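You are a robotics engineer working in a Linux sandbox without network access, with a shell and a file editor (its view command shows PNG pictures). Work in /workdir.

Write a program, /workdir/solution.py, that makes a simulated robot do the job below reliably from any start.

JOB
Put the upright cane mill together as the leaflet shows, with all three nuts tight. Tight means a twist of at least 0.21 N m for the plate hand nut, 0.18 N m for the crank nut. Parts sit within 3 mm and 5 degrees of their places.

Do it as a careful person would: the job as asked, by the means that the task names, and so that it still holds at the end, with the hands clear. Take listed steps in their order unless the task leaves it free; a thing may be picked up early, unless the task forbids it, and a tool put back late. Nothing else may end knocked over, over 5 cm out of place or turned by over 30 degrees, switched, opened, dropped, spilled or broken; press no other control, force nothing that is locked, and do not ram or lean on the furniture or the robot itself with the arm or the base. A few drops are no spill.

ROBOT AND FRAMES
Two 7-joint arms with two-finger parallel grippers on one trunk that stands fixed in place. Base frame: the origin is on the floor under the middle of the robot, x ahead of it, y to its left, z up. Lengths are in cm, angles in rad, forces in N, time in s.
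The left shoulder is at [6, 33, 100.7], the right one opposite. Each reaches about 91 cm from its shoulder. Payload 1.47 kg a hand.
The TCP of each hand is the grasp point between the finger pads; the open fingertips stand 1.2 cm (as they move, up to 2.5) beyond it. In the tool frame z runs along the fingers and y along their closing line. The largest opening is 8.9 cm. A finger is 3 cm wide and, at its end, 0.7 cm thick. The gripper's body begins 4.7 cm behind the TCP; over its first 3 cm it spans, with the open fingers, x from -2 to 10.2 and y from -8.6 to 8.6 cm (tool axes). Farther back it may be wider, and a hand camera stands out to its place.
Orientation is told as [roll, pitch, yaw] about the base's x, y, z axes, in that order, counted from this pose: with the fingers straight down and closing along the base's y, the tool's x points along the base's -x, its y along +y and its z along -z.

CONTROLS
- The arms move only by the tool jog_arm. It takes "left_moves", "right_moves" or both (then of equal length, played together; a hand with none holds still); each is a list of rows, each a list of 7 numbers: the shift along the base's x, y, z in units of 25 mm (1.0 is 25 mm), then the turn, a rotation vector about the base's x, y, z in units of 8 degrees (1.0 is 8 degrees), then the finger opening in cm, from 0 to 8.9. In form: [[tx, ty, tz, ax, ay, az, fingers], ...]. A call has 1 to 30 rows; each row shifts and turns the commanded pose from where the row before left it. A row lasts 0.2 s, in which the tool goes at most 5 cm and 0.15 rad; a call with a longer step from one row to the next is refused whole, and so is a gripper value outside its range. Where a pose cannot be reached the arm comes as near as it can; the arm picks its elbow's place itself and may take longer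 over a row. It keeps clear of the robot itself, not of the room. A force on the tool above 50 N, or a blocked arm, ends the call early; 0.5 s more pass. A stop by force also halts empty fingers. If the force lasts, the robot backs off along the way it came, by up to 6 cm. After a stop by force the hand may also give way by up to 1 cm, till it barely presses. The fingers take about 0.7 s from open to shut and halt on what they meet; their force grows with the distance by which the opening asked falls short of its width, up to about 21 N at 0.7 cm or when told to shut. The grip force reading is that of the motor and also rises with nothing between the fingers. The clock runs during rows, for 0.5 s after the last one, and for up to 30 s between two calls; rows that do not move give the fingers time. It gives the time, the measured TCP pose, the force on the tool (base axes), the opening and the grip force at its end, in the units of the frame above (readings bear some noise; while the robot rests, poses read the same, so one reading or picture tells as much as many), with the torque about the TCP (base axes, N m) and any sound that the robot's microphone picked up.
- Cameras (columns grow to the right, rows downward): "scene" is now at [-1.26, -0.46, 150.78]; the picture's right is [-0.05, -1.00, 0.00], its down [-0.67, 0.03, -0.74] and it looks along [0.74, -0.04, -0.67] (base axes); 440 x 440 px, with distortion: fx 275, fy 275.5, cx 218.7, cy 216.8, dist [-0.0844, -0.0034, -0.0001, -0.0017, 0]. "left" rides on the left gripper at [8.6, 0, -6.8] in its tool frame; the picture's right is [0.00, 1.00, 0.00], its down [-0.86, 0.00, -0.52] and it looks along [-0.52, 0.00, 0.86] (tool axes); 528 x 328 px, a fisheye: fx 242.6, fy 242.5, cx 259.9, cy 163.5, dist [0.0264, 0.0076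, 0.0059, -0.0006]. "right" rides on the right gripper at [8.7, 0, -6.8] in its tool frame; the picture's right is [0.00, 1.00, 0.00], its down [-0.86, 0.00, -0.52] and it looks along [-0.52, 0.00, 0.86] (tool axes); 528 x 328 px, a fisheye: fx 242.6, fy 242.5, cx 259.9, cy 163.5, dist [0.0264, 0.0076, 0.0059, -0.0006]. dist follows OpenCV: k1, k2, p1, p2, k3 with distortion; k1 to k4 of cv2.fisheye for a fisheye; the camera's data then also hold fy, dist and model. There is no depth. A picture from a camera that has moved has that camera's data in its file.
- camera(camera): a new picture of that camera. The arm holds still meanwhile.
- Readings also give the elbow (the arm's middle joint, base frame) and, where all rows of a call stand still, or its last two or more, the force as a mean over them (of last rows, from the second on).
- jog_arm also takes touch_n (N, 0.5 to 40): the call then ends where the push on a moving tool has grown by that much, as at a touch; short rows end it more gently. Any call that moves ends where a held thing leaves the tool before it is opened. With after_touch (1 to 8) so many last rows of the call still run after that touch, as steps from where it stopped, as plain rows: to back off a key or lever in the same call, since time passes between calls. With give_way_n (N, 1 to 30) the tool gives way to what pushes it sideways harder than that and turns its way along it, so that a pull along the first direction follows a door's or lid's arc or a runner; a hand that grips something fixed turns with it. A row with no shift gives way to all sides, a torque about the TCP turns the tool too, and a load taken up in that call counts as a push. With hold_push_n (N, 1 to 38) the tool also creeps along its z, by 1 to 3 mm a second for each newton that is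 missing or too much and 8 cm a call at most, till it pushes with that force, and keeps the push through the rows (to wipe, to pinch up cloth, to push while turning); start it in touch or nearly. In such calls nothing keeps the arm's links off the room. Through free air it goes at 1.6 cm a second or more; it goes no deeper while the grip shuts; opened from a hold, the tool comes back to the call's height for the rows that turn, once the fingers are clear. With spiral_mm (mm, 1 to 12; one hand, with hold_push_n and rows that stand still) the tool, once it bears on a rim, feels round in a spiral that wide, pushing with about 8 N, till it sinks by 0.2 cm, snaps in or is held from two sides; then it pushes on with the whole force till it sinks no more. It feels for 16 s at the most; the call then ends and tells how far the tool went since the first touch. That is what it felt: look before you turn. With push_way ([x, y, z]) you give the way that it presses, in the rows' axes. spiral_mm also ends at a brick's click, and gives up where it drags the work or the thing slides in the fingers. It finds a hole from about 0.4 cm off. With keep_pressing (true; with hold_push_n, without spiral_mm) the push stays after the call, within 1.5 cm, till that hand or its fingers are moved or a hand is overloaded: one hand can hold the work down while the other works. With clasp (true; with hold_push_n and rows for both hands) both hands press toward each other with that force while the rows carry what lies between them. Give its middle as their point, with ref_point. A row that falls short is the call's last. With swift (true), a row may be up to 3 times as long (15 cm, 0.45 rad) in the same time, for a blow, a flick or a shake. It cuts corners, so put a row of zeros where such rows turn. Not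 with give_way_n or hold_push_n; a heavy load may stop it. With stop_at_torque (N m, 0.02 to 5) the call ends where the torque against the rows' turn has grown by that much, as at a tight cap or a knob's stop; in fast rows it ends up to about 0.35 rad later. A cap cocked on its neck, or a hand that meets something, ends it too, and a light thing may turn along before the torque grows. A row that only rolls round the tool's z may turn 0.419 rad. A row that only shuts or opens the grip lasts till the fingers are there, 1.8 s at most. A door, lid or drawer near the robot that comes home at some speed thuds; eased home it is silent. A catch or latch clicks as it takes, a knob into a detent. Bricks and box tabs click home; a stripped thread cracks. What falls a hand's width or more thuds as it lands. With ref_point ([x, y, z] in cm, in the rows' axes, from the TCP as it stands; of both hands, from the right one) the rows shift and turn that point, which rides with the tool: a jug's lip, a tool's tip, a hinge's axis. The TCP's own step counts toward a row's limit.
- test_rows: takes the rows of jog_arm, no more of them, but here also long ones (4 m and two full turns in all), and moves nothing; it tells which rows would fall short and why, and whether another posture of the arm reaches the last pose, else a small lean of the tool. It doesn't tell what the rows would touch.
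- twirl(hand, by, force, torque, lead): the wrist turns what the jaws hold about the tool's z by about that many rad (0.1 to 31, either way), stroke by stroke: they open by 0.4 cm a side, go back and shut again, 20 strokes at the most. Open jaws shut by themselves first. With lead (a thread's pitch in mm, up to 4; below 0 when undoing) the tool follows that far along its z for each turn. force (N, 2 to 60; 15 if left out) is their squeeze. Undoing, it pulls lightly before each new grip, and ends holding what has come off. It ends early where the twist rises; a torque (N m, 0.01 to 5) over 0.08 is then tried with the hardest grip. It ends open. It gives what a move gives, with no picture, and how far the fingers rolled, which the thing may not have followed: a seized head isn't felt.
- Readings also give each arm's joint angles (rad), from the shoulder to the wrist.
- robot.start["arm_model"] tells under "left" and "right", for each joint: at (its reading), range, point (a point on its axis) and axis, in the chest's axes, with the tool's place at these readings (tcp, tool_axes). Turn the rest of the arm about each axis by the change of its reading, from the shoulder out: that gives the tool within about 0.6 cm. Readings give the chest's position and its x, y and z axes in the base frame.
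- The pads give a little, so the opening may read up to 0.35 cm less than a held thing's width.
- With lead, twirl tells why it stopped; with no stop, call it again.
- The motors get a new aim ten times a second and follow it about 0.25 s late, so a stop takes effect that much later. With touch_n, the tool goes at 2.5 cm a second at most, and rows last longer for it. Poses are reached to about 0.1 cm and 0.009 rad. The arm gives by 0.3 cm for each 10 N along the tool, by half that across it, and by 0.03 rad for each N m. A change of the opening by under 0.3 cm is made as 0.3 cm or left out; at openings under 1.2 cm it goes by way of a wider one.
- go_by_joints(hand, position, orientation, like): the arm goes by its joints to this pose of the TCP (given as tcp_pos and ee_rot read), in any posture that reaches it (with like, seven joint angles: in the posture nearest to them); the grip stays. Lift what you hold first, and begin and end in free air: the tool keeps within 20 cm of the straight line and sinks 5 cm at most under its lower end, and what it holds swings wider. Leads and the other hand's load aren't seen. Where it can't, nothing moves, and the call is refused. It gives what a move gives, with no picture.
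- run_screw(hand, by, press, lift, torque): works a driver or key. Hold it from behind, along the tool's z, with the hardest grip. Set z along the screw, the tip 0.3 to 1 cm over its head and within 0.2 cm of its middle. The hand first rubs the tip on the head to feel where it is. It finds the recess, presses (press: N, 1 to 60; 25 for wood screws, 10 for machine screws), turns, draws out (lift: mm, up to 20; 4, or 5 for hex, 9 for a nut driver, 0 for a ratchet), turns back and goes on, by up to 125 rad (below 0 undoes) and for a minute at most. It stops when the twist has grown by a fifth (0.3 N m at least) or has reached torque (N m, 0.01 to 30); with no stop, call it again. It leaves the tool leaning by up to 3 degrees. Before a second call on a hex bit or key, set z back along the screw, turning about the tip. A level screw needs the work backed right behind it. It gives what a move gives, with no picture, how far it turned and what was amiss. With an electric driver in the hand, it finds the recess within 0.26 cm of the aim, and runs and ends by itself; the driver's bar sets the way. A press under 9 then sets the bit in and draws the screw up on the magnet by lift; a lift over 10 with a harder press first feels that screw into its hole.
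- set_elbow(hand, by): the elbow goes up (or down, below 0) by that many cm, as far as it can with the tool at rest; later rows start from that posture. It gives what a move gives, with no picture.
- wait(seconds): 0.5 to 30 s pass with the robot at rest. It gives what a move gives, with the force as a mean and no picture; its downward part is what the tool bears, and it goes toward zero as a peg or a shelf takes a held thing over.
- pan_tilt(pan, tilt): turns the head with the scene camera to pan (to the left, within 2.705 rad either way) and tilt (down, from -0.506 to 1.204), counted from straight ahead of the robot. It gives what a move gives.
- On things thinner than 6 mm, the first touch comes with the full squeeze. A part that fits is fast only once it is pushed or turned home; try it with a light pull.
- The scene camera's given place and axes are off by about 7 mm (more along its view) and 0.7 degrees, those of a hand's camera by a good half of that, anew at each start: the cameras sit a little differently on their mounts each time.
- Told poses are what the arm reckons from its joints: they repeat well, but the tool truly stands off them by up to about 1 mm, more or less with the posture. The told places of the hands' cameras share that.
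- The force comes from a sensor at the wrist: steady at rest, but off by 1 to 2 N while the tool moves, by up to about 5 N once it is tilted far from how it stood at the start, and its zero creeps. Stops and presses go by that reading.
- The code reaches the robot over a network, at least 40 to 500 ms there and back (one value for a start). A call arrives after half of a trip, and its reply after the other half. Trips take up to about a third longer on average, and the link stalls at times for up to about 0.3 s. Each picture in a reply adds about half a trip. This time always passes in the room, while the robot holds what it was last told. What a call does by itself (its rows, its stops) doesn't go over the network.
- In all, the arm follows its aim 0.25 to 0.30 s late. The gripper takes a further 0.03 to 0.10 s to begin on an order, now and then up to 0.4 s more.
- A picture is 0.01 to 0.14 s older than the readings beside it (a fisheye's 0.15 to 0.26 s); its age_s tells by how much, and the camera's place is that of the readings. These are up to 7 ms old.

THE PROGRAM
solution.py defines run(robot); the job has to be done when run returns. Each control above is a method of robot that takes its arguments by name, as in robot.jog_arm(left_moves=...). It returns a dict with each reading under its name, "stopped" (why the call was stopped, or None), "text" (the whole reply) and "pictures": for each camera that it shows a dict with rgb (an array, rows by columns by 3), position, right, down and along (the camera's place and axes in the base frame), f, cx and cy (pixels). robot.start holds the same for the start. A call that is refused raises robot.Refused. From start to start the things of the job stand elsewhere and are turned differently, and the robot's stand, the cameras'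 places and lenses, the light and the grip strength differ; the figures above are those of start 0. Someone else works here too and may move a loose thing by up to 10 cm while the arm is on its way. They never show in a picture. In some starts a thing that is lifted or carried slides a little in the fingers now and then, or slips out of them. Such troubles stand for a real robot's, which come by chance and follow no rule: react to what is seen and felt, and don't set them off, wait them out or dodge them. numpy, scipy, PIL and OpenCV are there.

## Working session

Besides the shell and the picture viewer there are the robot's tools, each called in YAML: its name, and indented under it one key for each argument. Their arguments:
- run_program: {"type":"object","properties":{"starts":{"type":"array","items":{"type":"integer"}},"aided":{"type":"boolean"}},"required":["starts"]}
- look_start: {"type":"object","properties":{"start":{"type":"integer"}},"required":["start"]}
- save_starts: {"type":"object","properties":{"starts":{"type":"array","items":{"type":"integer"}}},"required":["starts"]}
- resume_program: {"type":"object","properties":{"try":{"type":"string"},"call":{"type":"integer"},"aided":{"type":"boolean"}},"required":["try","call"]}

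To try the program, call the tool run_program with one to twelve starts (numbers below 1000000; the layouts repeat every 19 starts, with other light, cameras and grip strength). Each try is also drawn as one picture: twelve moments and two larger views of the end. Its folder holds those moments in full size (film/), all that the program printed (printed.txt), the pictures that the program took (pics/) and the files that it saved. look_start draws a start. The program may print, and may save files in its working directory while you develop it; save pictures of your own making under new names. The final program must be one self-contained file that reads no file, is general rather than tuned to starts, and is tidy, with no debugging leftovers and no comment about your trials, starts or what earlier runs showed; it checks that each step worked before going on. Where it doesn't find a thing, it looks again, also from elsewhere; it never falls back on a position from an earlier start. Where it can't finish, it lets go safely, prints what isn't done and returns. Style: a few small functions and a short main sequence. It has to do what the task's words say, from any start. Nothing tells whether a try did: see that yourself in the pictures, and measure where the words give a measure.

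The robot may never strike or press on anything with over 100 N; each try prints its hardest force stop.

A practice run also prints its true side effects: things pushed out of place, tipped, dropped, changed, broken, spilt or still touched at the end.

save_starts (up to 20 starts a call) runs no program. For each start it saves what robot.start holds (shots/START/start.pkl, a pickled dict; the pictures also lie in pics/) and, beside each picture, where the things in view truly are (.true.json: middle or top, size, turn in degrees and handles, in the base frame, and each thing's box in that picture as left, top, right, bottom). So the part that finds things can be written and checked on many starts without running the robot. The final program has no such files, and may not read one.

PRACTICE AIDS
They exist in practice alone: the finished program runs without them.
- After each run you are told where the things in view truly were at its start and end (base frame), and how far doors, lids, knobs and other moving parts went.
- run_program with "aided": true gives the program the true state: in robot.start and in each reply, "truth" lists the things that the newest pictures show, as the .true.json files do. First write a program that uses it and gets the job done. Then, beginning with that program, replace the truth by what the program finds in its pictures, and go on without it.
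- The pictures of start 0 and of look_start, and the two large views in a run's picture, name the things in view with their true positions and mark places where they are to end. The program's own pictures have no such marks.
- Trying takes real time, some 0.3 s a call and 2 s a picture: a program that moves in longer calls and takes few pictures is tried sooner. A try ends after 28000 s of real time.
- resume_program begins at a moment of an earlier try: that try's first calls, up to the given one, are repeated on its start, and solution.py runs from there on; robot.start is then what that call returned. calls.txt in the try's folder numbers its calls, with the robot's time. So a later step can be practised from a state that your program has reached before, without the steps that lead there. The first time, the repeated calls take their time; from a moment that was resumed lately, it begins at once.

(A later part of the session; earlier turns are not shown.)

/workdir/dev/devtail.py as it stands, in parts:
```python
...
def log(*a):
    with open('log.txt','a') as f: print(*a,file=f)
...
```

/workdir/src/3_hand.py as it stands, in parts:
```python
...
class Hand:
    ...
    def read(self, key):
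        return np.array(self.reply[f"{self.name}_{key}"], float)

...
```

run_program:
  starts: [24,29,32,35,37,38,39,40,41,42,44,45]
  aided: true

```text
start 24: the program ran to its end; ended at 2744 s after 1288 calls; force stops 0; side effects: none; picture: runs/018_start24/film.png
truly, at the start (base frame, cm): brass bush middle [57.0, -9.8, 75.1], turned -117.0 degrees; brass bush middle [51.9, -30.1, 75.1], turned -90.0 degrees; brass bush middle [56.6, -26.2, 75.1], turned -92.0 degrees; brass bush middle [62.7, -23.1, 75.1], turned -95.0 degrees; brass bush middle [58.7, -18.0, 75.1], turned -68.0 degrees; brass bush middle [64.0, -31.7, 75.1], turned -66.0 degrees; driving roller middle [71.0, 37.5, 81.7], turned -90.0 degrees; side roller middle [71.0, 29.0, 79.9], turned -90.0 degrees; side roller middle [71.0, 20.5, 79.9], turned -90.0 degrees; cane guide middle [71.1, 14.2, 78.6], turned -90.0 degrees; spacer sleeve middle [58.1, -41.3, 78.0], turned -101.0 degrees; spacer sleeve middle [56.7, -32.8, 78.0], turned -64.0 degrees; mill top plate middle [56.7, 20.2, 75.5], turned -90.0 degrees; mill crank middle [75.3, -26.9, 76.7], turned -81.0 degrees; plate hand nut middle [70.6, -18.3, 74.9], turned -90.0 degrees; plate hand nut middle [69.3, -25.5, 74.9], turned -122.0 degrees
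truly, at the end (base frame, cm): brass bush middle [67.5, 0.8, 86.3], turned -16.0 degrees; brass bush middle [67.3, -6.8, 86.3], turned -11.0 degrees; brass bush middle [70.7, -3.1, 86.3], turned -79.0 degrees; driving roller middle [70.7, -3.0, 83.8], turned -95.0 degrees; side roller middle [67.3, -6.8, 82.0], turned -109.0 degrees; side roller middle [67.5, 0.9, 82.0], turned -101.0 degrees; cane guide middle [66.8, -3.0, 79.7], turned -90.0 degrees; spacer sleeve middle [70.0, 4.8, 81.4], turned -88.0 degrees; spacer sleeve middle [70.0, -10.8, 81.4], turned -56.0 degrees; mill top plate middle [69.0, -3.0, 86.9], turned -90.0 degrees; mill crank middle [74.5, -3.0, 91.5], turned 1.0 degrees; plate hand nut middle [70.0, -10.8, 87.3], turned -52.0 degrees; plate hand nut middle [70.0, 4.8, 87.3], turned -41.0 degrees; crank nut middle [70.7, -3.1, 90.8], turned 115.0 degrees

start 29: the program ran to its end; ended at 1714 s after 930 calls; force stops 0; side effects: none; picture: runs/018_start29/film.png
truly, at the start (base frame, cm): brass bush middle [56.9, -20.2, 75.1], turned -61.0 degrees; brass bush middle [52.0, -24.2, 75.1], turned -93.0 degrees; brass bush middle [55.4, -33.7, 75.1], turned -88.0 degrees; brass bush middle [62.3, -19.8, 75.1], turned -89.0 degrees; brass bush middle [63.6, -25.6, 75.1], turned -105.0 degrees; brass bush middle [75.0, -37.3, 75.1], turned -59.0 degrees; driving roller middle [71.0, 37.5, 81.7], turned -90.0 degrees; side roller middle [71.0, 29.0, 79.9], turned -90.0 degrees; side roller middle [71.0, 20.5, 79.9], turned -90.0 degrees; cane guide middle [71.1, 14.2, 78.6], turned -90.0 degrees; spacer sleeve middle [68.0, -45.7, 78.0], turned -70.0 degrees; spacer sleeve middle [60.8, -38.4, 78.0], turned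 -65.0 degrees; mill top plate middle [58.1, 26.1, 75.5], turned -101.0 degrees; mill crank middle [83.0, -26.4, 76.7], turned -80.0 degrees; plate hand nut middle [59.4, -11.4, 74.9], turned -86.0 degrees; plate hand nut middle [70.4, -24.1, 74.9], turned -114.0 degrees
truly, at the end (base frame, cm): brass bush middle [58.9, 8.2, 75.1], turned -137.0 degrees; brass bush middle [67.4, -6.8, 86.3], turned -16.0 degrees; brass bush middle [70.6, -2.9, 86.3], turned -67.0 degrees; driving roller middle [70.6, -2.9, 83.8], turned -90.0 degrees; side roller middle [67.4, -6.8, 82.0], turned -107.0 degrees; side roller middle [67.5, 0.8, 82.0], turned -100.0 degrees; cane guide middle [66.8, -3.0, 79.7], turned -90.0 degrees; spacer sleeve middle [70.0, -10.8, 81.4], turned -41.0 degrees; spacer sleeve middle [70.0, 4.8, 81.4], turned -55.0 degrees; mill top plate middle [68.9, -2.9, 86.9], turned -90.0 degrees; mill crank middle [83.0, -26.4, 76.7], turned -80.0 degrees; plate hand nut middle [51.9, 2.4, 75.2], turned -91.0 degrees; plate hand nut middle [70.0, 4.8, 87.3], turned -35.0 degrees; crank nut middle [66.2, -37.1, 74.9], turned -61.0 degrees; leaflet middle [100.0, -0.5, 87.3], turned -85.0 degrees
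the right hand was stopped: stopped in row 11 (right hand): the held thing left the tool; the commanded pose is now the measured one
the left hand was stopped: stopped in row 7 (left hand): the held thing left the tool; the commanded pose is now the measured one
the spacer sleeve is no longer where it was
the spacer sleeve is no longer where it was
the bush is no longer where it was
no bush is to be seen
no bush is to be seen
no bush is to be seen
the plate hand nut does not get tight
the right hand fell short of its aim
the right hand fell short of its aim
the right hand fell short of its aim
the right hand fell short of its aim
GAVE UP the right hand fell short of its aim

start 32: the program crashed; ended at 1308 s after 690 calls; force stops 0; side effects: cm bush3 is still touched; picture: runs/018_start32/film.png
truly, at the start (base frame, cm): brass bush middle [56.5, -19.2, 75.1], turned -92.0 degrees; brass bush middle [54.4, -30.5, 75.1], turned -82.0 degrees; brass bush middle [53.1, -37.0, 75.1], turned -79.0 degrees; brass bush middle [64.9, -22.0, 75.1], turned -106.0 degrees; brass bush middle [60.1, -27.4, 75.1], turned -75.0 degrees; brass bush middle [63.5, -34.7, 75.1], turned -90.0 degrees; driving roller middle [71.0, 37.5, 81.7], turned -90.0 degrees; side roller middle [71.0, 29.0, 79.9], turned -90.0 degrees; side roller middle [71.0, 20.5, 79.9], turned -90.0 degrees; cane guide middle [71.1, 14.2, 78.6], turned -90.0 degrees; spacer sleeve middle [68.1, -42.8, 78.0], turned -59.0 degrees; spacer sleeve middle [60.3, -44.5, 78.0], turned -122.0 degrees; mill top plate middle [60.8, 25.0, 75.5], turned -98.0 degrees; mill crank middle [76.1, -25.6, 76.7], turned -98.0 degrees; plate hand nut middle [60.4, -13.0, 74.9], turned -94.0 degrees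; plate hand nut middle [70.4, -21.2, 74.9], turned -102.0 degrees
truly, at the end (base frame, cm): brass bush middle [67.3, 0.7, 86.3], turned -27.0 degrees; brass bush middle [67.4, -6.8, 86.3], turned 8.0 degrees; brass bush middle [70.7, -3.0, 86.3], turned -89.0 degrees; driving roller middle [70.7, -3.0, 83.8], turned -90.0 degrees; side roller middle [67.4, -6.8, 82.0], turned -107.0 degrees; side roller middle [67.4, 0.8, 82.0], turned -99.0 degrees; cane guide middle [66.8, -3.0, 79.7], turned -90.0 degrees; spacer sleeve middle [69.9, 4.8, 81.4], turned -55.0 degrees; mill top plate middle [68.9, -3.1, 86.9], turned -90.0 degrees; mill crank middle [76.1, -25.6, 76.7], turned -98.0 degrees; plate hand nut middle [60.4, -13.0, 74.9], turned -94.0 degrees; plate hand nut middle [70.0, 4.8, 87.6], turned -49.0 degrees; crank nut middle [77.4, -34.2, 74.9], turned -75.0 degrees; leaflet middle [96.6, -13.5, 87.3], turned -105.0 degrees
line 855, in attempt
    put_back(hand)
    ~~~~~~~~^^^^^^
  File "solution.py", line 920, in put_back
    _put_back(hand)
    ~~~~~~~~~^^^^^^
  File "solution.py", line 611, in put_back
    hand.rise(hand.base[2] + SHAFT_TOP + 5)
    ~~~~~~~~~^^^^^^^^^^^^^^^^^^^^^^^^^^^^^^
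  File "solution.py", line 363, in rise
    self.go([*point[:2], z], **options)
    ~~~~~~~^^^^^^^^^^^^^^^^^^^^^^^^^^^^
  File "solution.py", line 355, in go
    if self.move(point, heading, tilt, **options):
       ~~~~~~~~~^^^^^^^^^^^^^^^^^^^^^^^^^^^^^^^^^
  File "solution.py", line 346, in move
    stopped = self.jog(rows + self.still(1), **options)
  File "solution.py", line 316, in jog
    self.reply = self.robot.jog_arm(**{f"{self.name}_moves": chunk}, **options)
                 ~~~~~~~~~~~~~~~~~~^^^^^^^^^^^^^^^^^^^^^^^^^^^^^^^^^^^^^^^^^^^^
  File "solution.py", line 890, in call
    r=fn(**k);s.n+=1
           ~~~~~~~~~~~~^^
Refused: row 1 steps farther than a row can; nothing moved

During handling of the above exception, another exception occurred:

Traceback (most recent call last):
  File "solution.py", line 927, in run
    try: assemble(Spy(robot))
         ~~~~~~~~^^^^^^^^^^^^
  File "solution.py", line 878, in assemble
    attempt(*step)
    ~~~~~~~^^^^^^^
  File "solution.py", line 916, in attempt
    log('SKIP',t);hand.grip(6);hand.rider=FINGERTIP;hand.taken_from=None;hand.move(hand.point()+8*UP)
                                                                         ~~~~~~~~~^^^^^^^^^^^^^^^^^^^
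  File "solution.py", line 346, in move
    stopped = self.jog(rows + self.still(1), **options)
  File "solution.py", line 316, in jog
    self.reply = self.robot.jog_arm(**{f"{self.name}_moves": chunk}, **options)
                 ~~~~~~~~~~~~~~~~~~^^^^^^^^^^^^^^^^^^^^^^^^^^^^^^^^^^^^^^^^^^^^
  File "solution.py", line 890, in call
    r=fn(**k);s.n+=1
Refused: row 1 steps farther than a row can; nothing moved

start 35: the program ran to its end; ended at 3093 s after 1470 calls; force stops 0; side effects: none; picture: runs/018_start35/film.png
truly, at the start (base frame, cm): brass bush middle [61.7, -16.2, 75.1], turned -63.0 degrees; brass bush middle [57.6, -28.4, 75.1], turned -69.0 degrees; brass bush middle [54.9, -35.5, 75.1], turned -96.0 degrees; brass bush middle [53.5, -21.1, 75.1], turned -117.0 degrees; brass bush middle [63.4, -23.9, 75.1], turned -109.0 degrees; brass bush middle [64.4, -30.8, 75.1], turned -109.0 degrees; driving roller middle [71.0, 37.5, 81.7], turned -90.0 degrees; side roller middle [71.0, 29.0, 79.9], turned -90.0 degrees; side roller middle [71.0, 20.5, 79.9], turned -90.0 degrees; cane guide middle [71.1, 14.2, 78.6], turned -90.0 degrees; spacer sleeve middle [69.1, -38.2, 78.0], turned -124.0 degrees; spacer sleeve middle [72.8, -45.3, 78.0], turned -119.0 degrees; mill top plate middle [58.2, 26.8, 75.5], turned -70.0 degrees; mill crank middle [85.5, -25.3, 76.7], turned -104.0 degrees; plate hand nut middle [71.8, -20.7, 74.9], turned -57.0 degrees; plate hand nut middle [76.1, -30.7, 74.9], turned -91.0 degrees
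truly, at the end (base frame, cm): brass bush middle [67.4, 0.8, 86.3], turned 30.0 degrees; brass bush middle [70.6, -3.0, 86.3], turned -67.0 degrees; brass bush middle [67.4, 0.9, 77.3], turned -108.0 degrees; brass bush middle [67.3, -6.7, 86.3], turned -51.0 degrees; driving roller middle [70.6, -3.0, 83.8], turned -94.0 degrees; side roller middle [67.3, -6.8, 82.0], turned -108.0 degrees; cane guide middle [66.8, -3.0, 79.7], turned -90.0 degrees; spacer sleeve middle [70.0, -10.8, 81.4], turned -94.0 degrees; spacer sleeve middle [70.0, 4.8, 81.4], turned -90.0 degrees; mill top plate middle [69.0, -2.9, 86.9], turned -90.0 degrees; mill crank middle [74.6, -2.8, 91.5], turned 2.0 degrees; plate hand nut middle [70.0, -10.8, 87.4], turned 113.0 degrees; plate hand nut middle [70.0, 4.8, 87.3], turned -12.0 degrees; crank nut middle [70.7, -3.0, 90.9], turned -85.0 degrees
the left hand was stopped: stopped in row 3 (left hand): the held thing left the tool; the commanded pose is now the measured one
no roller is to be seen
no roller is to be seen
no roller is to be seen
no roller is to be seen
the right hand was stopped: stopped in row 7 (right hand): the held thing left the tool; the commanded pose is now the measured one
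the right hand was stopped: stopped in row 4 (right hand): the held thing left the tool; the commanded pose is now the measured one
the plate hand nut does not get tight
no plate hand nut is to be seen
no plate hand nut is to be seen
no plate hand nut is to be seen
the right hand was stopped: stopped in row 13 (right hand): the held thing left the tool; the commanded pose is now the measured one

start 37: the program ran to its end; ended at 2354 s after 1015 calls; force stops 0; side effects: none; picture: runs/018_start37/film.png
truly, at the start (base frame, cm): brass bush middle [59.3, -16.7, 75.1], turned -70.0 degrees; brass bush middle [52.6, -22.6, 75.1], turned -106.0 degrees; brass bush middle [57.6, -31.9, 75.1], turned -71.0 degrees; brass bush middle [54.4, -15.1, 75.1], turned -110.0 degrees; brass bush middle [74.7, -23.4, 75.1], turned -69.0 degrees; brass bush middle [64.3, -31.5, 75.1], turned -126.0 degrees; driving roller middle [71.0, 37.5, 81.7], turned -90.0 degrees; side roller middle [71.0, 29.0, 79.9], turned -90.0 degrees; side roller middle [71.0, 20.5, 79.9], turned -90.0 degrees; cane guide middle [71.1, 14.2, 78.6], turned -90.0 degrees; spacer sleeve middle [60.5, -36.5, 78.0], turned -84.0 degrees; spacer sleeve middle [52.7, -42.4, 78.0], turned -128.0 degrees; mill top plate middle [60.8, 23.3, 75.5], turned -96.0 degrees; mill crank middle [78.3, -14.8, 76.7], turned -94.0 degrees; plate hand nut middle [66.8, -24.6, 74.9], turned -70.0 degrees; plate hand nut middle [76.3, -29.5, 74.9], turned -110.0 degrees
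truly, at the end (base frame, cm): brass bush middle [70.6, -3.1, 86.3], turned -92.0 degrees; brass bush middle [73.9, -22.5, 75.1], turned -105.0 degrees; brass bush middle [67.2, -6.8, 86.3], turned 16.0 degrees; driving roller middle [70.6, -3.1, 83.8], turned -96.0 degrees; side roller middle [67.3, -6.8, 82.0], turned -106.0 degrees; side roller middle [67.6, 1.0, 82.0], turned -107.0 degrees; cane guide middle [60.0, -7.2, 74.6], turned -168.0 degrees; spacer sleeve middle [70.0, 4.8, 81.4], turned -62.0 degrees; spacer sleeve middle [70.0, -10.9, 81.4], turned -104.0 degrees; mill top plate middle [68.9, -3.0, 86.9], turned -90.0 degrees; mill crank middle [74.4, -3.0, 91.5], turned 1.0 degrees; plate hand nut middle [70.0, -10.8, 87.3], turned 6.0 degrees; plate hand nut middle [70.0, 4.8, 87.3], turned -34.0 degrees; crank nut middle [70.6, -3.1, 90.8], turned 115.0 degrees
the bush is no longer where it was
the left hand was stopped: stopped in row 8 (left hand): the held thing left the tool; the commanded pose is now the measured one
the cane guide is no longer where it was
the cane guide is no longer where it was
the cane guide is no longer where it was
the left hand was stopped: stopped in row 7 (left hand): the held thing left the tool; the commanded pose is now the measured one
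the right hand was stopped: stopped in row 12 (right hand): the held thing left the tool; the commanded pose is now the measured one
the right hand was stopped: stopped in row 8 (right hand): the held thing left the tool; the commanded pose is now the measured one
no bush is to be seen
no bush is to be seen
no bush is to be seen

start 38: the program ran to its end; ended at 2220 s after 1095 calls; force stops 0; side effects: none; picture: runs/018_start38/film.png
truly, at the start (base frame, cm): brass bush middle [52.9, -11.2, 75.1], turned -80.0 degrees; brass bush middle [52.3, -24.3, 75.1], turned -90.0 degrees; brass bush middle [53.7, -32.9, 75.1], turned -89.0 degrees; brass bush middle [70.2, -18.2, 75.1], turned -93.0 degrees; brass bush middle [61.0, -20.8, 75.1], turned -92.0 degrees; brass bush middle [64.7, -31.9, 75.1], turned -90.0 degrees; driving roller middle [71.0, 37.5, 81.7], turned -90.0 degrees; side roller middle [71.0, 29.0, 79.9], turned -90.0 degrees; side roller middle [71.0, 20.5, 79.9], turned -90.0 degrees; cane guide middle [71.1, 14.2, 78.6], turned -90.0 degrees; spacer sleeve middle [66.0, -46.6, 78.0], turned -72.0 degrees; spacer sleeve middle [72.2, -33.9, 78.0], turned -100.0 degrees; mill top plate middle [60.7, 27.4, 75.5], turned -92.0 degrees; mill crank middle [77.0, -21.6, 76.7], turned -121.0 degrees; plate hand nut middle [58.1, -14.2, 74.9], turned -68.0 degrees; plate hand nut middle [67.5, -25.1, 74.9], turned -121.0 degrees
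truly, at the end (base frame, cm): brass bush middle [70.7, -3.0, 86.3], turned -90.0 degrees; brass bush middle [67.4, 0.9, 86.3], turned -64.0 degrees; brass bush middle [67.3, -6.8, 86.3], turned -11.0 degrees; driving roller middle [70.7, -3.0, 83.8], turned -98.0 degrees; side roller middle [67.3, -6.8, 82.0], turned -106.0 degrees; side roller middle [67.5, 0.9, 82.0], turned -97.0 degrees; cane guide middle [66.7, -3.0, 79.7], turned -90.0 degrees; spacer sleeve middle [70.0, -10.8, 81.4], turned -35.0 degrees; spacer sleeve middle [70.0, 4.8, 81.4], turned -91.0 degrees; mill top plate middle [68.9, -3.0, 86.9], turned -90.0 degrees; mill crank middle [74.6, -3.2, 91.5], turned -2.0 degrees; plate hand nut middle [70.0, -10.8, 87.3], turned 13.0 degrees; plate hand nut middle [70.0, 4.8, 87.3], turned -31.0 degrees; crank nut middle [70.7, -3.0, 90.8], turned 121.0 degrees

start 39: the program ran to its end; ended at 2322 s after 1169 calls; force stops 0; side effects: none; picture: runs/018_start39/film.png
truly, at the start (base frame, cm): brass bush middle [56.3, -24.1, 75.1], turned -80.0 degrees; brass bush middle [61.2, -16.3, 75.1], turned -75.0 degrees; brass bush middle [52.8, -30.8, 75.1], turned -99.0 degrees; brass bush middle [64.0, -24.2, 75.1], turned -85.0 degrees; brass bush middle [57.8, -29.3, 75.1], turned -103.0 degrees; brass bush middle [65.2, -37.6, 75.1], turned -70.0 degrees; driving roller middle [71.0, 37.5, 81.7], turned -90.0 degrees; side roller middle [71.0, 29.0, 79.9], turned -90.0 degrees; side roller middle [71.0, 20.5, 79.9], turned -90.0 degrees; cane guide middle [71.1, 14.2, 78.6], turned -90.0 degrees; spacer sleeve middle [52.1, -37.6, 78.0], turned -87.0 degrees; spacer sleeve middle [53.8, -41.9, 78.0], turned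 -124.0 degrees; mill top plate middle [60.1, 24.0, 75.5], turned -94.0 degrees; mill crank middle [79.9, -26.6, 76.7], turned -98.0 degrees; plate hand nut middle [70.0, -23.6, 74.9], turned -89.0 degrees; plate hand nut middle [72.4, -31.1, 74.9], turned -67.0 degrees
truly, at the end (base frame, cm): brass bush middle [67.3, -6.8, 86.3], turned 45.0 degrees; brass bush middle [70.6, -3.0, 86.3], turned -90.0 degrees; brass bush middle [67.4, 0.9, 86.3], turned -29.0 degrees; driving roller middle [70.6, -2.9, 83.8], turned -95.0 degrees; side roller middle [67.3, -6.7, 82.0], turned -107.0 degrees; side roller middle [67.4, 0.9, 82.0], turned -99.0 degrees; cane guide middle [66.8, -3.0, 79.7], turned -90.0 degrees; spacer sleeve middle [70.0, 4.8, 81.4], turned -4.0 degrees; spacer sleeve middle [70.0, -10.8, 81.4], turned -98.0 degrees; mill top plate middle [68.9, -3.0, 86.9], turned -90.0 degrees; mill crank middle [74.5, -2.8, 91.5], turned 2.0 degrees; plate hand nut middle [70.0, 4.8, 87.3], turned -6.0 degrees; plate hand nut middle [70.0, -10.8, 87.3], turned 14.0 degrees; crank nut middle [70.7, -2.9, 90.9], turned 133.0 degrees
the plate hand nut is no longer where it was

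start 40: the program ran to its end; ended at 1013 s after 554 calls; force stops 0; side effects: cm nut0 on the floor; picture: runs/018_start40/film.png
truly, at the start (base frame, cm): brass bush middle [53.2, -13.4, 75.1], turned -113.0 degrees; brass bush middle [54.4, -29.6, 75.1], turned -83.0 degrees; brass bush middle [52.0, -34.4, 75.1], turned -91.0 degrees; brass bush middle [59.7, -14.1, 75.1], turned -72.0 degrees; brass bush middle [62.4, -26.2, 75.1], turned -98.0 degrees; brass bush middle [63.3, -31.3, 75.1], turned -118.0 degrees; driving roller middle [71.0, 37.5, 81.7], turned -90.0 degrees; side roller middle [71.0, 29.0, 79.9], turned -90.0 degrees; side roller middle [71.0, 20.5, 79.9], turned -90.0 degrees; cane guide middle [71.1, 14.2, 78.6], turned -90.0 degrees; spacer sleeve middle [57.6, -40.1, 78.0], turned -121.0 degrees; spacer sleeve middle [63.1, -45.2, 78.0], turned -67.0 degrees; mill top plate middle [55.9, 24.5, 75.5], turned -84.0 degrees; mill crank middle [79.9, -18.1, 76.7], turned -61.0 degrees; plate hand nut middle [67.1, -20.8, 74.9], turned -108.0 degrees; plate hand nut middle [71.1, -30.4, 74.9], turned -58.0 degrees
truly, at the end (base frame, cm): brass bush middle [59.6, -13.3, 75.1], turned -116.0 degrees; brass bush middle [52.0, 11.6, 75.1], turned 91.0 degrees; brass bush middle [70.7, -2.9, 86.3], turned -114.0 degrees; driving roller middle [70.7, -2.9, 83.8], turned -89.0 degrees; side roller middle [67.4, -6.8, 82.0], turned -107.0 degrees; side roller middle [67.5, 0.8, 82.0], turned -98.0 degrees; cane guide middle [66.8, -3.0, 79.7], turned -90.0 degrees; spacer sleeve middle [70.0, 4.8, 81.4], turned -97.0 degrees; spacer sleeve middle [70.0, -10.8, 81.4], turned -50.0 degrees; mill top plate middle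 [69.0, -3.0, 86.9], turned -90.0 degrees; mill crank middle [79.9, -18.1, 76.7], turned -61.0 degrees; plate hand nut middle [85.6, 17.4, 0.9], turned 130.0 degrees; plate hand nut middle [71.1, -30.4, 74.9], turned -58.0 degrees; crank nut middle [77.1, -34.0, 74.9], turned -91.0 degrees; leaflet middle [104.7, -6.9, 87.3], turned -89.0 degrees
the right hand was stopped: stopped in row 7 (right hand): the held thing left the tool; the commanded pose is now the measured one
the right hand was stopped: stopped in row 7 (right hand): the held thing left the tool; the commanded pose is now the measured one
no bush is to be seen
no bush is to be seen
no bush is to be seen
no bush is to be seen
no bush is to be seen
no bush is to be seen
no bush is to be seen
no bush is to be seen
the plate hand nut is no longer where it was
the right hand fell short of its aim
the right hand fell short of its aim
the right hand fell short of its aim
the right hand fell short of its aim
the right hand fell short of its aim
the crank's knob is not between the fingers
the crank's knob is not between the fingers

start 41: the program crashed; ended at 320 s after 174 calls; force stops 0; side effects: none; picture: runs/018_start41/film.png
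truly, at the start (base frame, cm): brass bush middle [57.0, -16.9, 75.1], turned -64.0 degrees; brass bush middle [54.9, -22.2, 75.1], turned -121.0 degrees; brass bush middle [52.5, -32.4, 75.1], turned -93.0 degrees; brass bush middle [59.9, -23.5, 75.1], turned -113.0 degrees; brass bush middle [74.8, -32.3, 75.1], turned -82.0 degrees; brass bush middle [58.2, -34.5, 75.1], turned -85.0 degrees; driving roller middle [71.0, 37.5, 81.7], turned -90.0 degrees; side roller middle [71.0, 29.0, 79.9], turned -90.0 degrees; side roller middle [71.0, 20.5, 79.9], turned -90.0 degrees; cane guide middle [71.1, 14.2, 78.6], turned -90.0 degrees; spacer sleeve middle [56.2, -44.2, 78.0], turned -67.0 degrees; spacer sleeve middle [73.1, -43.2, 78.0], turned -56.0 degrees; mill top plate middle [59.1, 19.6, 75.5], turned -83.0 degrees; mill crank middle [76.1, -23.3, 76.7], turned -101.0 degrees; plate hand nut middle [69.3, -19.9, 74.9], turned -76.0 degrees; plate hand nut middle [67.3, -25.9, 74.9], turned -85.0 degrees
truly, at the end (base frame, cm): brass bush middle [57.0, -16.9, 75.1], turned -64.0 degrees; brass bush middle [54.9, -22.2, 75.1], turned -121.0 degrees; brass bush middle [67.4, 0.8, 77.3], turned -73.0 degrees; brass bush middle [70.6, -3.0, 77.3], turned -108.0 degrees; brass bush middle [74.8, -32.3, 75.1], turned -82.0 degrees; brass bush middle [67.4, -6.8, 77.3], turned -84.0 degrees; driving roller middle [71.0, 37.5, 81.7], turned -90.0 degrees; side roller middle [71.0, 29.0, 79.9], turned -90.0 degrees; side roller middle [71.0, 20.5, 79.9], turned -90.0 degrees; cane guide middle [60.4, -4.5, 74.6], turned 162.0 degrees; spacer sleeve middle [56.2, -44.2, 78.0], turned -67.0 degrees; spacer sleeve middle [73.1, -43.2, 78.0], turned -56.0 degrees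; mill top plate middle [59.1, 19.6, 75.5], turned -83.0 degrees; mill crank middle [76.1, -23.3, 76.7], turned -101.0 degrees; plate hand nut middle [69.3, -19.9, 74.9], turned -76.0 degrees; plate hand nut middle [67.3, -25.9, 74.9], turned -85.0 degrees
~~~~~~^^^^^^^^^^^^^^^^^^^^^^^^^^
  File "solution.py", line 468, in survey
    hand.travel(hand.mill([x, y * hand.side, 20]), 0, 31)
    ~~~~~~~~~~~^^^^^^^^^^^^^^^^^^^^^^^^^^^^^^^^^^^^^^^^^^
  File "solution.py", line 368, in travel
    self.rise(level)
    ~~~~~~~~~^^^^^^^
  File "solution.py", line 363, in rise
    self.go([*point[:2], z], **options)
    ~~~~~~~^^^^^^^^^^^^^^^^^^^^^^^^^^^^
  File "solution.py", line 355, in go
    if self.move(point, heading, tilt, **options):
       ~~~~~~~~~^^^^^^^^^^^^^^^^^^^^^^^^^^^^^^^^^
  File "solution.py", line 346, in move
    stopped = self.jog(rows + self.still(1), **options)
  File "solution.py", line 316, in jog
    self.reply = self.robot.jog_arm(**{f"{self.name}_moves": chunk}, **options)
                 ~~~~~~~~~~~~~~~~~~^^^^^^^^^^^^^^^^^^^^^^^^^^^^^^^^^^^^^^^^^^^^
  File "solution.py", line 890, in call
    r=fn(**k);s.n+=1
           ~~~~~~~~~~~~^^
Refused: row 1 steps farther than a row can; nothing moved

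During handling of the above exception, another exception occurred:

Traceback (most recent call last):
  File "solution.py", line 927, in run
    try: assemble(Spy(robot))
         ~~~~~~~~^^^^^^^^^^^^
  File "solution.py", line 878, in assemble
    attempt(*step)
    ~~~~~~~^^^^^^^
  File "solution.py", line 916, in attempt
    log('SKIP',t);hand.grip(6);hand.rider=FINGERTIP;hand.taken_from=None;hand.move(hand.point()+8*UP)
                                                                         ~~~~~~~~~^^^^^^^^^^^^^^^^^^^
  File "solution.py", line 346, in move
    stopped = self.jog(rows + self.still(1), **options)
  File "solution.py", line 316, in jog
    self.reply = self.robot.jog_arm(**{f"{self.name}_moves": chunk}, **options)
                 ~~~~~~~~~~~~~~~~~~^^^^^^^^^^^^^^^^^^^^^^^^^^^^^^^^^^^^^^^^^^^^
  File "solution.py", line 890, in call
    r=fn(**k);s.n+=1
Refused: row 1 steps farther than a row can; nothing moved

start 42: the program ran to its end; ended at 2363 s after 1137 calls; force stops 0; side effects: none; picture: runs/018_start42/film.png
truly, at the start (base frame, cm): brass bush middle [54.4, -14.8, 75.1], turned -118.0 degrees; brass bush middle [54.5, -25.3, 75.1], turned -127.0 degrees; brass bush middle [56.2, -35.2, 75.1], turned -87.0 degrees; brass bush middle [59.9, -12.7, 75.1], turned -83.0 degrees; brass bush middle [61.4, -27.4, 75.1], turned -92.0 degrees; brass bush middle [61.0, -33.2, 75.1], turned -80.0 degrees; driving roller middle [71.0, 37.5, 81.7], turned -90.0 degrees; side roller middle [71.0, 29.0, 79.9], turned -90.0 degrees; side roller middle [71.0, 20.5, 79.9], turned -90.0 degrees; cane guide middle [71.1, 14.2, 78.6], turned -90.0 degrees; spacer sleeve middle [52.2, -45.9, 78.0], turned -94.0 degrees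; spacer sleeve middle [70.9, -35.6, 78.0], turned -101.0 degrees; mill top plate middle [58.3, 24.5, 75.5], turned -92.0 degrees; mill crank middle [76.7, -31.3, 76.7], turned -83.0 degrees; plate hand nut middle [70.4, -19.4, 74.9], turned -63.0 degrees; plate hand nut middle [71.1, -29.2, 74.9], turned -111.0 degrees
truly, at the end (base frame, cm): brass bush middle [67.5, 0.9, 86.3], turned 17.0 degrees; brass bush middle [70.7, -3.0, 86.3], turned -87.0 degrees; brass bush middle [67.3, -6.8, 86.3], turned -55.0 degrees; driving roller middle [70.7, -3.0, 83.8], turned -83.0 degrees; side roller middle [67.3, -6.7, 82.0], turned -121.0 degrees; side roller middle [67.5, 0.9, 82.0], turned -112.0 degrees; cane guide middle [66.8, -3.0, 79.7], turned -90.0 degrees; spacer sleeve middle [70.1, 4.8, 81.4], turned -69.0 degrees; spacer sleeve middle [70.1, -10.8, 81.4], turned -98.0 degrees; mill top plate middle [69.0, -3.0, 86.9], turned -90.0 degrees; mill crank middle [74.5, -2.2, 91.5], turned 13.0 degrees; plate hand nut middle [70.0, -10.8, 88.1], turned -44.0 degrees; plate hand nut middle [70.0, 4.8, 87.3], turned -36.0 degrees; crank nut middle [70.7, -3.1, 90.8], turned 158.0 degrees
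the right hand fell short of its aim
the bush is no longer where it was
the bush does not go home
the bush does not go home
the right hand fell short of its aim
no plate hand nut is to be seen
no plate hand nut is to be seen
no plate hand nut is to be seen

start 44: the program ran to its end; ended at 2402 s after 1231 calls; force stops 0; side effects: none; picture: runs/018_start44/film.png
truly, at the start (base frame, cm): brass bush middle [58.4, -16.1, 75.1], turned -80.0 degrees; brass bush middle [55.5, -23.7, 75.1], turned -108.0 degrees; brass bush middle [53.1, -36.8, 75.1], turned -75.0 degrees; brass bush middle [65.1, -19.5, 75.1], turned -98.0 degrees; brass bush middle [63.1, -25.1, 75.1], turned -108.0 degrees; brass bush middle [59.0, -37.4, 75.1], turned -77.0 degrees; driving roller middle [71.0, 37.5, 81.7], turned -90.0 degrees; side roller middle [71.0, 29.0, 79.9], turned -90.0 degrees; side roller middle [71.0, 20.5, 79.9], turned -90.0 degrees; cane guide middle [71.1, 14.2, 78.6], turned -90.0 degrees; spacer sleeve middle [53.0, -42.3, 78.0], turned -98.0 degrees; spacer sleeve middle [72.1, -42.9, 78.0], turned -94.0 degrees; mill top plate middle [58.9, 18.2, 75.5], turned -66.0 degrees; mill crank middle [82.7, -28.6, 76.7], turned -78.0 degrees; plate hand nut middle [82.6, -20.0, 74.9], turned -92.0 degrees; plate hand nut middle [74.2, -33.5, 74.9], turned -107.0 degrees
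truly, at the end (base frame, cm): brass bush middle [70.7, -3.0, 86.3], turned -55.0 degrees; brass bush middle [67.5, 0.9, 86.3], turned -31.0 degrees; brass bush middle [67.3, -6.8, 86.3], turned -61.0 degrees; driving roller middle [70.7, -3.0, 83.8], turned -95.0 degrees; side roller middle [67.3, -6.8, 82.0], turned -83.0 degrees; side roller middle [67.5, 0.9, 82.0], turned -98.0 degrees; cane guide middle [66.8, -3.0, 79.7], turned -90.0 degrees; spacer sleeve middle [70.0, -10.8, 81.4], turned -89.0 degrees; spacer sleeve middle [70.1, 4.8, 81.4], turned -72.0 degrees; mill top plate middle [68.9, -3.0, 86.9], turned -91.0 degrees; mill crank middle [74.6, -2.9, 91.5], turned 1.0 degrees; plate hand nut middle [70.0, -10.8, 87.3], turned 9.0 degrees; plate hand nut middle [70.0, 4.8, 87.3], turned -36.0 degrees; crank nut middle [70.7, -3.0, 90.8], turned 136.0 degrees
the right hand was stopped: stopped in row 8 (right hand): the held thing left the tool; the commanded pose is now the measured one
the right hand was stopped: stopped in row 12 (right hand): the held thing left the tool; the commanded pose is now the measured one

start 45: the program ran to its end; ended at 2220 s after 1044 calls; force stops 0; side effects: none; picture: runs/018_start45/film.png
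truly, at the start (base frame, cm): brass bush middle [54.4, -18.3, 75.1], turned -109.0 degrees; brass bush middle [53.4, -29.8, 75.1], turned -89.0 degrees; brass bush middle [52.2, -36.8, 75.1], turned -85.0 degrees; brass bush middle [58.3, -24.1, 75.1], turned -64.0 degrees; brass bush middle [64.4, -23.6, 75.1], turned -124.0 degrees; brass bush middle [58.6, -35.1, 75.1], turned -108.0 degrees; driving roller middle [71.0, 37.5, 81.7], turned -90.0 degrees; side roller middle [71.0, 29.0, 79.9], turned -90.0 degrees; side roller middle [71.0, 20.5, 79.9], turned -90.0 degrees; cane guide middle [71.1, 14.2, 78.6], turned -90.0 degrees; spacer sleeve middle [52.6, -43.5, 78.0], turned -89.0 degrees; spacer sleeve middle [64.2, -36.6, 78.0], turned -98.0 degrees; mill top plate middle [60.1, 24.9, 75.5], turned -99.0 degrees; mill crank middle [78.7, -27.7, 76.7], turned -106.0 degrees; plate hand nut middle [71.9, -20.0, 74.9], turned -87.0 degrees; plate hand nut middle [72.7, -27.9, 74.9], turned -105.0 degrees
truly, at the end (base frame, cm): brass bush middle [70.7, -3.0, 86.3], turned -90.0 degrees; brass bush middle [67.3, -6.8, 86.3], turned 0.0 degrees; brass bush middle [67.4, 0.9, 86.3], turned -31.0 degrees; driving roller middle [70.6, -3.0, 83.8], turned -95.0 degrees; side roller middle [67.3, -6.8, 82.0], turned -107.0 degrees; side roller middle [67.4, 0.9, 82.0], turned -100.0 degrees; cane guide middle [66.8, -3.0, 79.7], turned -90.0 degrees; spacer sleeve middle [70.0, 4.8, 81.4], turned -69.0 degrees; spacer sleeve middle [70.0, -10.8, 81.4], turned -85.0 degrees; mill top plate middle [68.9, -3.0, 86.9], turned -90.0 degrees; mill crank middle [74.6, -2.9, 91.5], turned 1.0 degrees; plate hand nut middle [70.0, -10.8, 87.3], turned -32.0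 degrees; plate hand nut middle [70.0, 4.8, 87.3], turned -32.0 degrees; crank nut middle [70.7, -3.0, 90.9], turned 172.0 degrees
```

```bash
cd /workdir
cat > drops.py <<'E'
import sys,re,glob
for d in sys.argv[1:]:
    L=open(d+'/log.txt').read().split('\n');tg=0;g=''
    for i,l in enumerate(L):
        if l.startswith('grasp'):
            g=l[6:18];tg=float(re.search(r' t([\d.]+)',L[i-1]).group(1));p0=re.search(r'\[(.*?)\]',L[i-1]).group(1)
        if 'left the tool' in l and l.startswith('  #'):
            t=float(re.search(r' t([\d.]+)',l).group(1));prev=[x for x in L[:i] if ' t' in x and x.startswith('  #')][-1]
            print(d[-2:],l.split()[0],g,'dt%.1f'%(t-tg),'from',p0,'| prev',re.search(r'\[(.*?)\]',prev).group(1),'| at',re.search(r'\[(.*?)\]',l).group(1),re.findall(r'sound.*',l))
            for m in L[i:i+25]:
                if m.startswith('STEP'): break
                if m.startswith('TRUTH') and g[:4] in m: print('      ',m[6:])
E
python3 drops.py runs/018_start*
```

```text
29 #100 bush [ 52.15 dt6.5 from 51.7 -24.09 77.97 | prev 57.36 -24.17 82.34 | at 57.36 1.04 82.25 []
       brass bush [57.6, 0.2, 75.1] -113.0 0 [74.0, 76.2]
29 #229 roller [71.0 dt1.9 from 70.18 20.45 85.83 | prev 70.18 20.45 85.83 | at 70.15 20.46 89.62 []
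       side roller [70.9, 20.4, 79.9] -90.0 0 [74.3, 85.4]
35 #176 roller [71.0 dt9.7 from 70.14 28.98 85.88 | prev 56.79 -6.67 90.03 | at 56.82 -6.65 92.06 []
       side roller [57.7, -6.9, 79.6] -106.0 0 [74.0, 85.1]
35 #433 bush [ 61.65 dt1.9 from 61.63 -16.55 78.03 | prev 61.63 -16.55 78.03 | at 61.68 -16.5 82.22 []
       brass bush [61.6, -16.1, 75.1] -60.0 0 [74.0, 76.2]
35 #449 bush [ 61.61 dt3.9 from 61.6 -16.48 78.11 | prev 61.62 -16.55 82.62 | at 57.6 -16.45 82.59 []
       brass bush [58.4, -16.0, 75.1] -49.0 0 [74.0, 76.2]
35 #1314 crank nut [  dt9.4 from 60.52 -35.42 77.28 | prev 56.83 -35.43 85.81 | at 57.56 -6.35 85.75 []
       crank nut [57.7, -10.4, 74.9] 14.0 0 [74.0, 75.7]
37 #125 cane guide [ dt7.1 from 70.14 14.25 82.38 | prev 56.71 14.27 86.24 | at 56.75 -2.97 86.24 []
       cane guide [60.0, -7.2, 74.6] -168.0 90 [73.7, 75.6]
37 #300 top plate [6 dt2.1 from 59.06 24.3 78.05 | prev 59.06 24.3 78.05 | at 59.13 24.31 82.37 []
       mill top plate [60.4, 23.6, 75.5] -95.0 0 [74.0, 77.0]
37 #362 bush [ 64.33 dt7.4 from 63.93 -31.6 77.99 | prev 57.23 -31.6 82.5 | at 57.51 -9.49 82.48 []
       brass bush [57.5, -13.7, 75.1] -61.0 0 [74.0, 76.2]
37 #398 bush [ 74.76 dt2.1 from 74.29 -23.7 77.99 | prev 74.29 -23.7 77.99 | at 74.35 -23.69 82.48 []
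       brass bush [73.9, -22.5, 75.1] -105.0 69 [73.2, 77.1]
40 #74 bush [ 59.72 dt1.7 from 59.3 -14.04 78.22 | prev 59.3 -14.04 78.22 | at 59.32 -14.01 82.2 []
       brass bush [59.6, -13.3, 75.1] -116.0 69 [73.2, 77.1]
40 #326 bush [ 62.4  dt8.5 from 62.21 -25.79 78.22 | prev 57.29 -3.01 82.67 | at 57.23 -3.0 97.45 []
       brass bush [59.6, -13.3, 75.1] -116.0 69 [73.2, 77.1]
       brass bush [52.0, 11.6, 75.1] 91.0 180 [74.0, 76.2]
41 #134 cane guide [ dt6.5 from 70.17 14.11 82.4 | prev 56.79 14.1 86.1 | at 56.96 -2.97 86.09 []
       cane guide [60.4, -4.5, 74.6] 162.0 90 [74.0, 75.3]
44 #304 bush [ 53.05 dt5.8 from 52.59 -36.73 77.95 | prev 57.16 -36.68 82.34 | at 57.22 -18.43 82.38 []
       brass bush [57.7, -23.8, 75.1] -72.0 0 [74.0, 76.2]
44 #989 crank [ 83.3 dt7.8 from 82.1 -32.27 79.26 | prev 64.32 -39.94 83.72 | at 65.37 -41.23 83.8 []
       mill crank [60.4, -41.8, 76.7] -29.0 0 [74.0, 79.4]
```

```bash
cd /workdir && cat > tr.sh <<'E'
#!/bin/sh
# tr.sh run pattern before [max]: log lines before a trouble
grep -m ${4:-1} -B $3 -E "$2" $1/log.txt | sed -e 's/; the commanded.*//' -e 's/the force on the tool changed by as much as was asked/TOUCH/' -e 's/stopped in row \([0-9]*\) ([a-z]* hand):/@\1/' -e 's/ jog / /' -e 's/ g[0-9.]* / /' -e 's/ T\[[^]]*\]//' | cut -c1-${5:-220}
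E
chmod +x tr.sh; ./tr.sh runs/018_start42 "fell short" 4 2; echo ==40; ./tr.sh runs/018_start40 "fell short" 7 1; echo ==32;  ./tr.sh runs/018_start32 "TROUBLE" 6 1; echo ==41;  ./tr.sh runs/018_start41 "TROUBLE row" 7 1
```

```text
  #108 r t200.4 [66.82 0.84 80.22] [-0.002 0.176 -3.133] F[3.1 2.6 8.4] w2.68 {'touch_n': 3}
touch [-0.26 -0.05 -0.01]
  #109 r t202.3 [66.82 0.83 80.22] [-0.002 0.176 -3.133] F[0.2 0.1 -0.2] w3.6 
  #110 r t203.9 [66.39 0.58 81.79] [0.007 0.159 -3.14] F[0.1 -0.1 0.0] w3.6 
TROUBLE the right hand fell short of its aim 110
--
touch [-0.03  0.07 -0.2 ]
  #853 r t1755.8 [69.55 -10.44 90.16] [-0.005 0.372 2.54] F[9.0 -7.5 3.5] w2.79 {'hold_push_n': 3}
  #854 r t1757.6 [69.56 -10.45 90.16] [-0.004 0.372 2.54] F[0.5 -1.4 -0.3] w3.87 
  #855 r t1762.1 [69.85 -11.14 90.05] [0.0 0.328 -1.478] F[0.5 -1.4 0.2] w3.87 
TROUBLE the right hand fell short of its aim 855
==40
grasp plate hand nut [ 59.54 -18.85  76.1   -0.  ] 0.0 [-0.38  0.    3.37]
  #513 r t942.1 [58.78 -18.87 81.99] [-0.002 0.349 -3.14] F[-1.4 -0.1 -0.5] w2.76 
  #514 r t943.3 [56.82 -18.9 81.96] [-0.002 0.349 -3.138] F[-1.6 0.0 -0.4] w2.76 
  #515 r t945.6 [56.87 -18.86 86.03] [-0.002 0.349 -3.14] F[-1.4 -0.1 -0.4] w2.76 
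  #516 r t949.1 [57.65 4.06 85.98] [0.002 0.35 -1.487] F[-1.5 -0.6 -0.5] w2.76 
  #517 r t950.8 [57.7 4.0 93.48] [0.002 0.349 -1.489] F[-1.6 -0.5 -0.3] w2.76 
  #518 r t952.5 [67.05 3.89 93.45] [0.001 0.351 -1.489] F[-1.2 -0.4 -0.5] w2.76  right hand out of reach, approached as far as the arm can: row 5 (row 5: joint 1 at its end (1 is at the shoulder); short by 0.6 cm and 0.0
TROUBLE the right hand fell short of its aim 518
==32
  #265 camera left
survey 1 t
  #266 l t493.5 [59.12 26.17 98.46] [-0.004 0.354 1.433] F[-1.7 0.8 -0.1] w3.04 
  #267 l t495.8 [59.11 26.14 82.22] [-0.003 0.354 1.435] F[-1.7 0.6 -0.1] w3.04 
  #268 camera left
plate Fit(place=array([ 62.44,  24.81,  75.01, -10.09]), swell=np.float64(-0.15890052026861312), quality=np.float64(0.125))
TROUBLE the top plate is no longer where it was 268
==41
  #167 l t310.0 [49.26 -1.1 99.6] [-0.003 0.541 3.14] F[-0.1 0.1 0.2] w8.87 
  #168 camera left
survey 6 rrrc
  #169 l t314.5 [57.02 -7.05 98.63] [-0.002 0.374 -1.899] F[-0.2 0.1 0.4] w2.96  left hand out of reach, approached as far as the arm can: row 11 (row 11: the arm is stretched; short by 0.7 cm and 0.087 rad)
TROUBLE the left hand fell short of its aim 169
  #170 l t316.0 [57.01 -7.09 98.63] [-0.002 0.374 -1.901] F[-0.2 0.1 0.2] w3.88 
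STEP fit_guide 170
TROUBLE row 1 steps farther than a row can; nothing moved 170
```

```bash
cd /workdir && ./tr.sh runs/018_start42 "fell short" 14 1 260 | head -11; grep -A14 -E "^STEP fit_hand_nut" runs/018_start42/log.txt | tail -0; ./tr.sh runs/018_start42 "#853" 9 1 260; echo; for s in 24 29 32 35 37 38 39 42 44 45; do echo == $s; grep -E "^(stroke|wrench)" runs/018_start$s/log.txt | python3 -c "
import sys,re
o=[]
for l in sys.stdin:
    v=[float(x) for x in re.findall(r'-?\d+\.?\d*',l)]
    o.append('S%d(%.2f)'%(v[0],v[-1]) if l[0]=='s' else 'w%.2f'%sorted(v)[-3])
print(' '.join(o))"; done
```

```text
held bush [67.55  0.85 81.55] [-0.04  0.2 ] 0.0 0.03 1.0
TRUTH brass bush [67.5, 0.8, 80.4] -127.0 2 [79.2, 81.6]
  #104 r t177.7 [67.09 0.9 82.64] [0.004 0.174 3.142] F[0.2 0.3 -0.8] w2.72 
  #105 r t181.0 [67.08 0.92 81.29] [0.005 0.174 3.142] F[0.0 0.3 -0.7] w2.72 {'touch_n': 3} @13 TOUCH
touch [-0.01  0.    1.06]
  #106 camera right
sits bush 0.71
TRUTH brass bush [67.5, 0.9, 78.3] -126.0 2 [77.2, 79.5]
  #107 r t199.0 [66.82 0.85 80.22] [-0.002 0.176 3.138] F[2.5 1.5 8.0] w2.68 {'hold_push_n': 8, 'spiral_mm': 3} the right tool went since the first touch: [-0.22, -0.08, -0.05]
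spiral [-0.26 -0.04 -0.01]
  #108 r t200.4 [66.82 0.84 80.22] [-0.002 0.176 -3.133] F[3.1 2.6 8.4] w2.68 {'touch_n': 3}
  #849 r t1732.2 [70.18 -11.63 91.12] [0.002 0.352 -1.485] F[0.3 -1.2 0.1] w2.96 {'touch_n': 3} @14 TOUCH
touch [-0.01 -0.    0.68]
  #850 camera right
sits plate hand nut 0.04
TRUTH plate hand nut [70.0, -10.7, 88.8] 13.0 0 [87.8, 89.7]
  #851 r t1750.0 [70.08 -11.62 90.24] [0.002 0.337 -1.569] F[3.9 -6.7 2.9] w2.89 {'hold_push_n': 8, 'spiral_mm': 3} the right tool went since the first touch: [-0.08, 0.03, -0.23]
spiral [-0.04 -0.04 -0.21]
  #852 r t1751.2 [70.16 -11.56 90.23] [0.0 0.354 -1.491] F[3.5 -5.7 3.1] w2.92 {'touch_n': 3}
touch [-0.03  0.07 -0.2 ]
  #853 r t1755.8 [69.55 -10.44 90.16] [-0.005 0.372 2.54] F[9.0 -7.5 3.5] w2.79 {'hold_push_n': 3}

== 24
S2(0.56) w0.06 S4(0.52) w0.04 S7(0.43) w0.04 S9(0.38) w0.04 S11(0.34) w0.04 S13(0.29) w0.06 S15(0.25) w0.06 S17(0.20) w0.06 S19(0.16) w0.04 S21(0.11) w0.06 S23(0.07) w0.05 S25(0.02) w0.44 w0.39 S6(0.38) w0.05 S10(0.25) w0.05 S12(0.20) w0.05 S14(0.16) w0.05 S18(0.02) w0.44 w0.44 S0(0.54) w0.06 S3(0.47) w0.06 S5(0.44) w0.05 S7(0.40) w0.06 S11(0.29) w0.05 S14(0.22) w0.06 S19(0.07) w0.04 S21(0.04) w0.24 w0.40
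== 29
S3(0.52) w0.04 S5(0.47) w0.03 S7(0.43) w0.07 S9(0.38) w0.04 S11(0.34) w0.05 S13(0.29) w0.04 S15(0.25) w0.05 S17(0.20) w0.05 S19(0.16) w0.04 S21(0.11) w0.06 S23(0.07) w0.05 S25(0.02) w0.07 S27(0.00) w0.04 S32(0.00) w0.42
== 32
S0(0.65) w0.04 S2(0.61) w0.04 S4(0.56) w0.03 S6(0.52) w0.03 S8(0.47) w0.03 S10(0.43) w0.02 S13(0.34) w0.04 S15(0.29) w0.03 S17(0.25) w0.02 S19(0.20) w0.04 S21(0.16) w0.03
== 35
S0(0.65) w0.08 S2(0.61) w0.09 S8(0.38) w0.05 S10(0.34) w0.06 S14(0.20) w0.07 S18(0.07) w0.08 S20(0.02) w0.40 w0.38 S0(0.65) w0.08 S2(0.61) w0.09 S5(0.52) w0.09 S7(0.47) w0.08 S9(0.43) w0.08 S11(0.38) w0.09 S13(0.34) w0.07 S15(0.29) w0.06 S17(0.25) w0.08 S19(0.20) w0.08 S21(0.16) w0.08 S23(0.11) w0.10 S26(0.02) w0.08 S28(0.00) w0.08 S30(0.00) w0.09 S32(0.00) w0.09 S15(0.00) w0.21 w0.39
== 37
S0(0.65) w0.04 S8(0.34) w0.03 S13(0.16) w0.04 S16(0.07) w0.04 S18(0.02) w0.30 w0.50 S15(0.00) w0.43 w0.48 S20(0.00) w0.36 w0.42
== 38
S6(0.38) w0.03 S8(0.34) w0.04 S10(0.29) w0.05 S13(0.20) w0.05 S17(0.07) w0.04 S20(0.00) w0.42 w0.46 S1(0.61) w0.04 S3(0.56) w0.05 S5(0.52) w0.06 S8(0.43) w0.05 S12(0.29) w0.05 S20(0.00) w0.34 w0.36 S5(0.36) w0.04 S11(0.18) w0.05 S17(0.00) w0.27 w0.40
== 39
S3(0.52) w0.03 S5(0.47) w0.03 S8(0.38) w0.04 S10(0.34) w0.01 S12(0.29) w0.03 S14(0.25) w0.01 S17(0.16) w0.02 S19(0.11) w0.35 w0.33 S8(0.29) w0.04 S11(0.20) w0.02 S15(0.07) w0.02 S17(0.02) w0.02 S20(0.00) w0.35 w0.25 S2(0.47) w0.01 S4(0.44) w0.03 S7(0.36) w0.02 S10(0.29) w0.03 S15(0.15) w0.01 S19(0.04) w0.27 w0.29
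== 42
S3(0.52) w0.04 S6(0.43) w0.05 S8(0.38) w0.03 S10(0.34) w0.04 S12(0.29) w0.05 S14(0.25) w0.04 S16(0.20) w0.04 S18(0.16) w0.05 S23(0.00) w0.05 S25(0.00) w0.05 S27(0.00) w0.33 w0.38 S5(0.36) w0.06 S10(0.22) w0.07 S16(0.04) w0.23 w0.39
== 44
S0(0.65) w0.02 S3(0.56) w0.03 S5(0.52) w0.04 S7(0.47) w0.03 S9(0.43) w0.03 S14(0.25) w0.03 S16(0.20) w0.02 S18(0.16) w0.02 S20(0.11) w0.00 S23(0.02) w0.01 S26(0.00) w0.05 S28(0.00) w0.39 w0.40 S0(0.65) w0.02 S7(0.38) w0.03 S13(0.16) w0.03 S18(0.00) w0.39 w0.45 S2(0.47) w0.01 S7(0.33) w0.02 S10(0.25) w0.02 S18(0.00) w0.19 w0.37
== 45
S1(0.61) w0.04 S10(0.25) w0.05 S12(0.20) w0.05 S16(0.07) w0.04 S18(0.02) w0.05 S22(0.00) w0.33 w0.35 S2(0.56) w0.04 S8(0.34) w0.03 S10(0.29) w0.04 S12(0.25) w0.03 S18(0.02) w0.05 S20(0.00) w0.36 w0.49 S15(0.00) w0.26 w0.39
```

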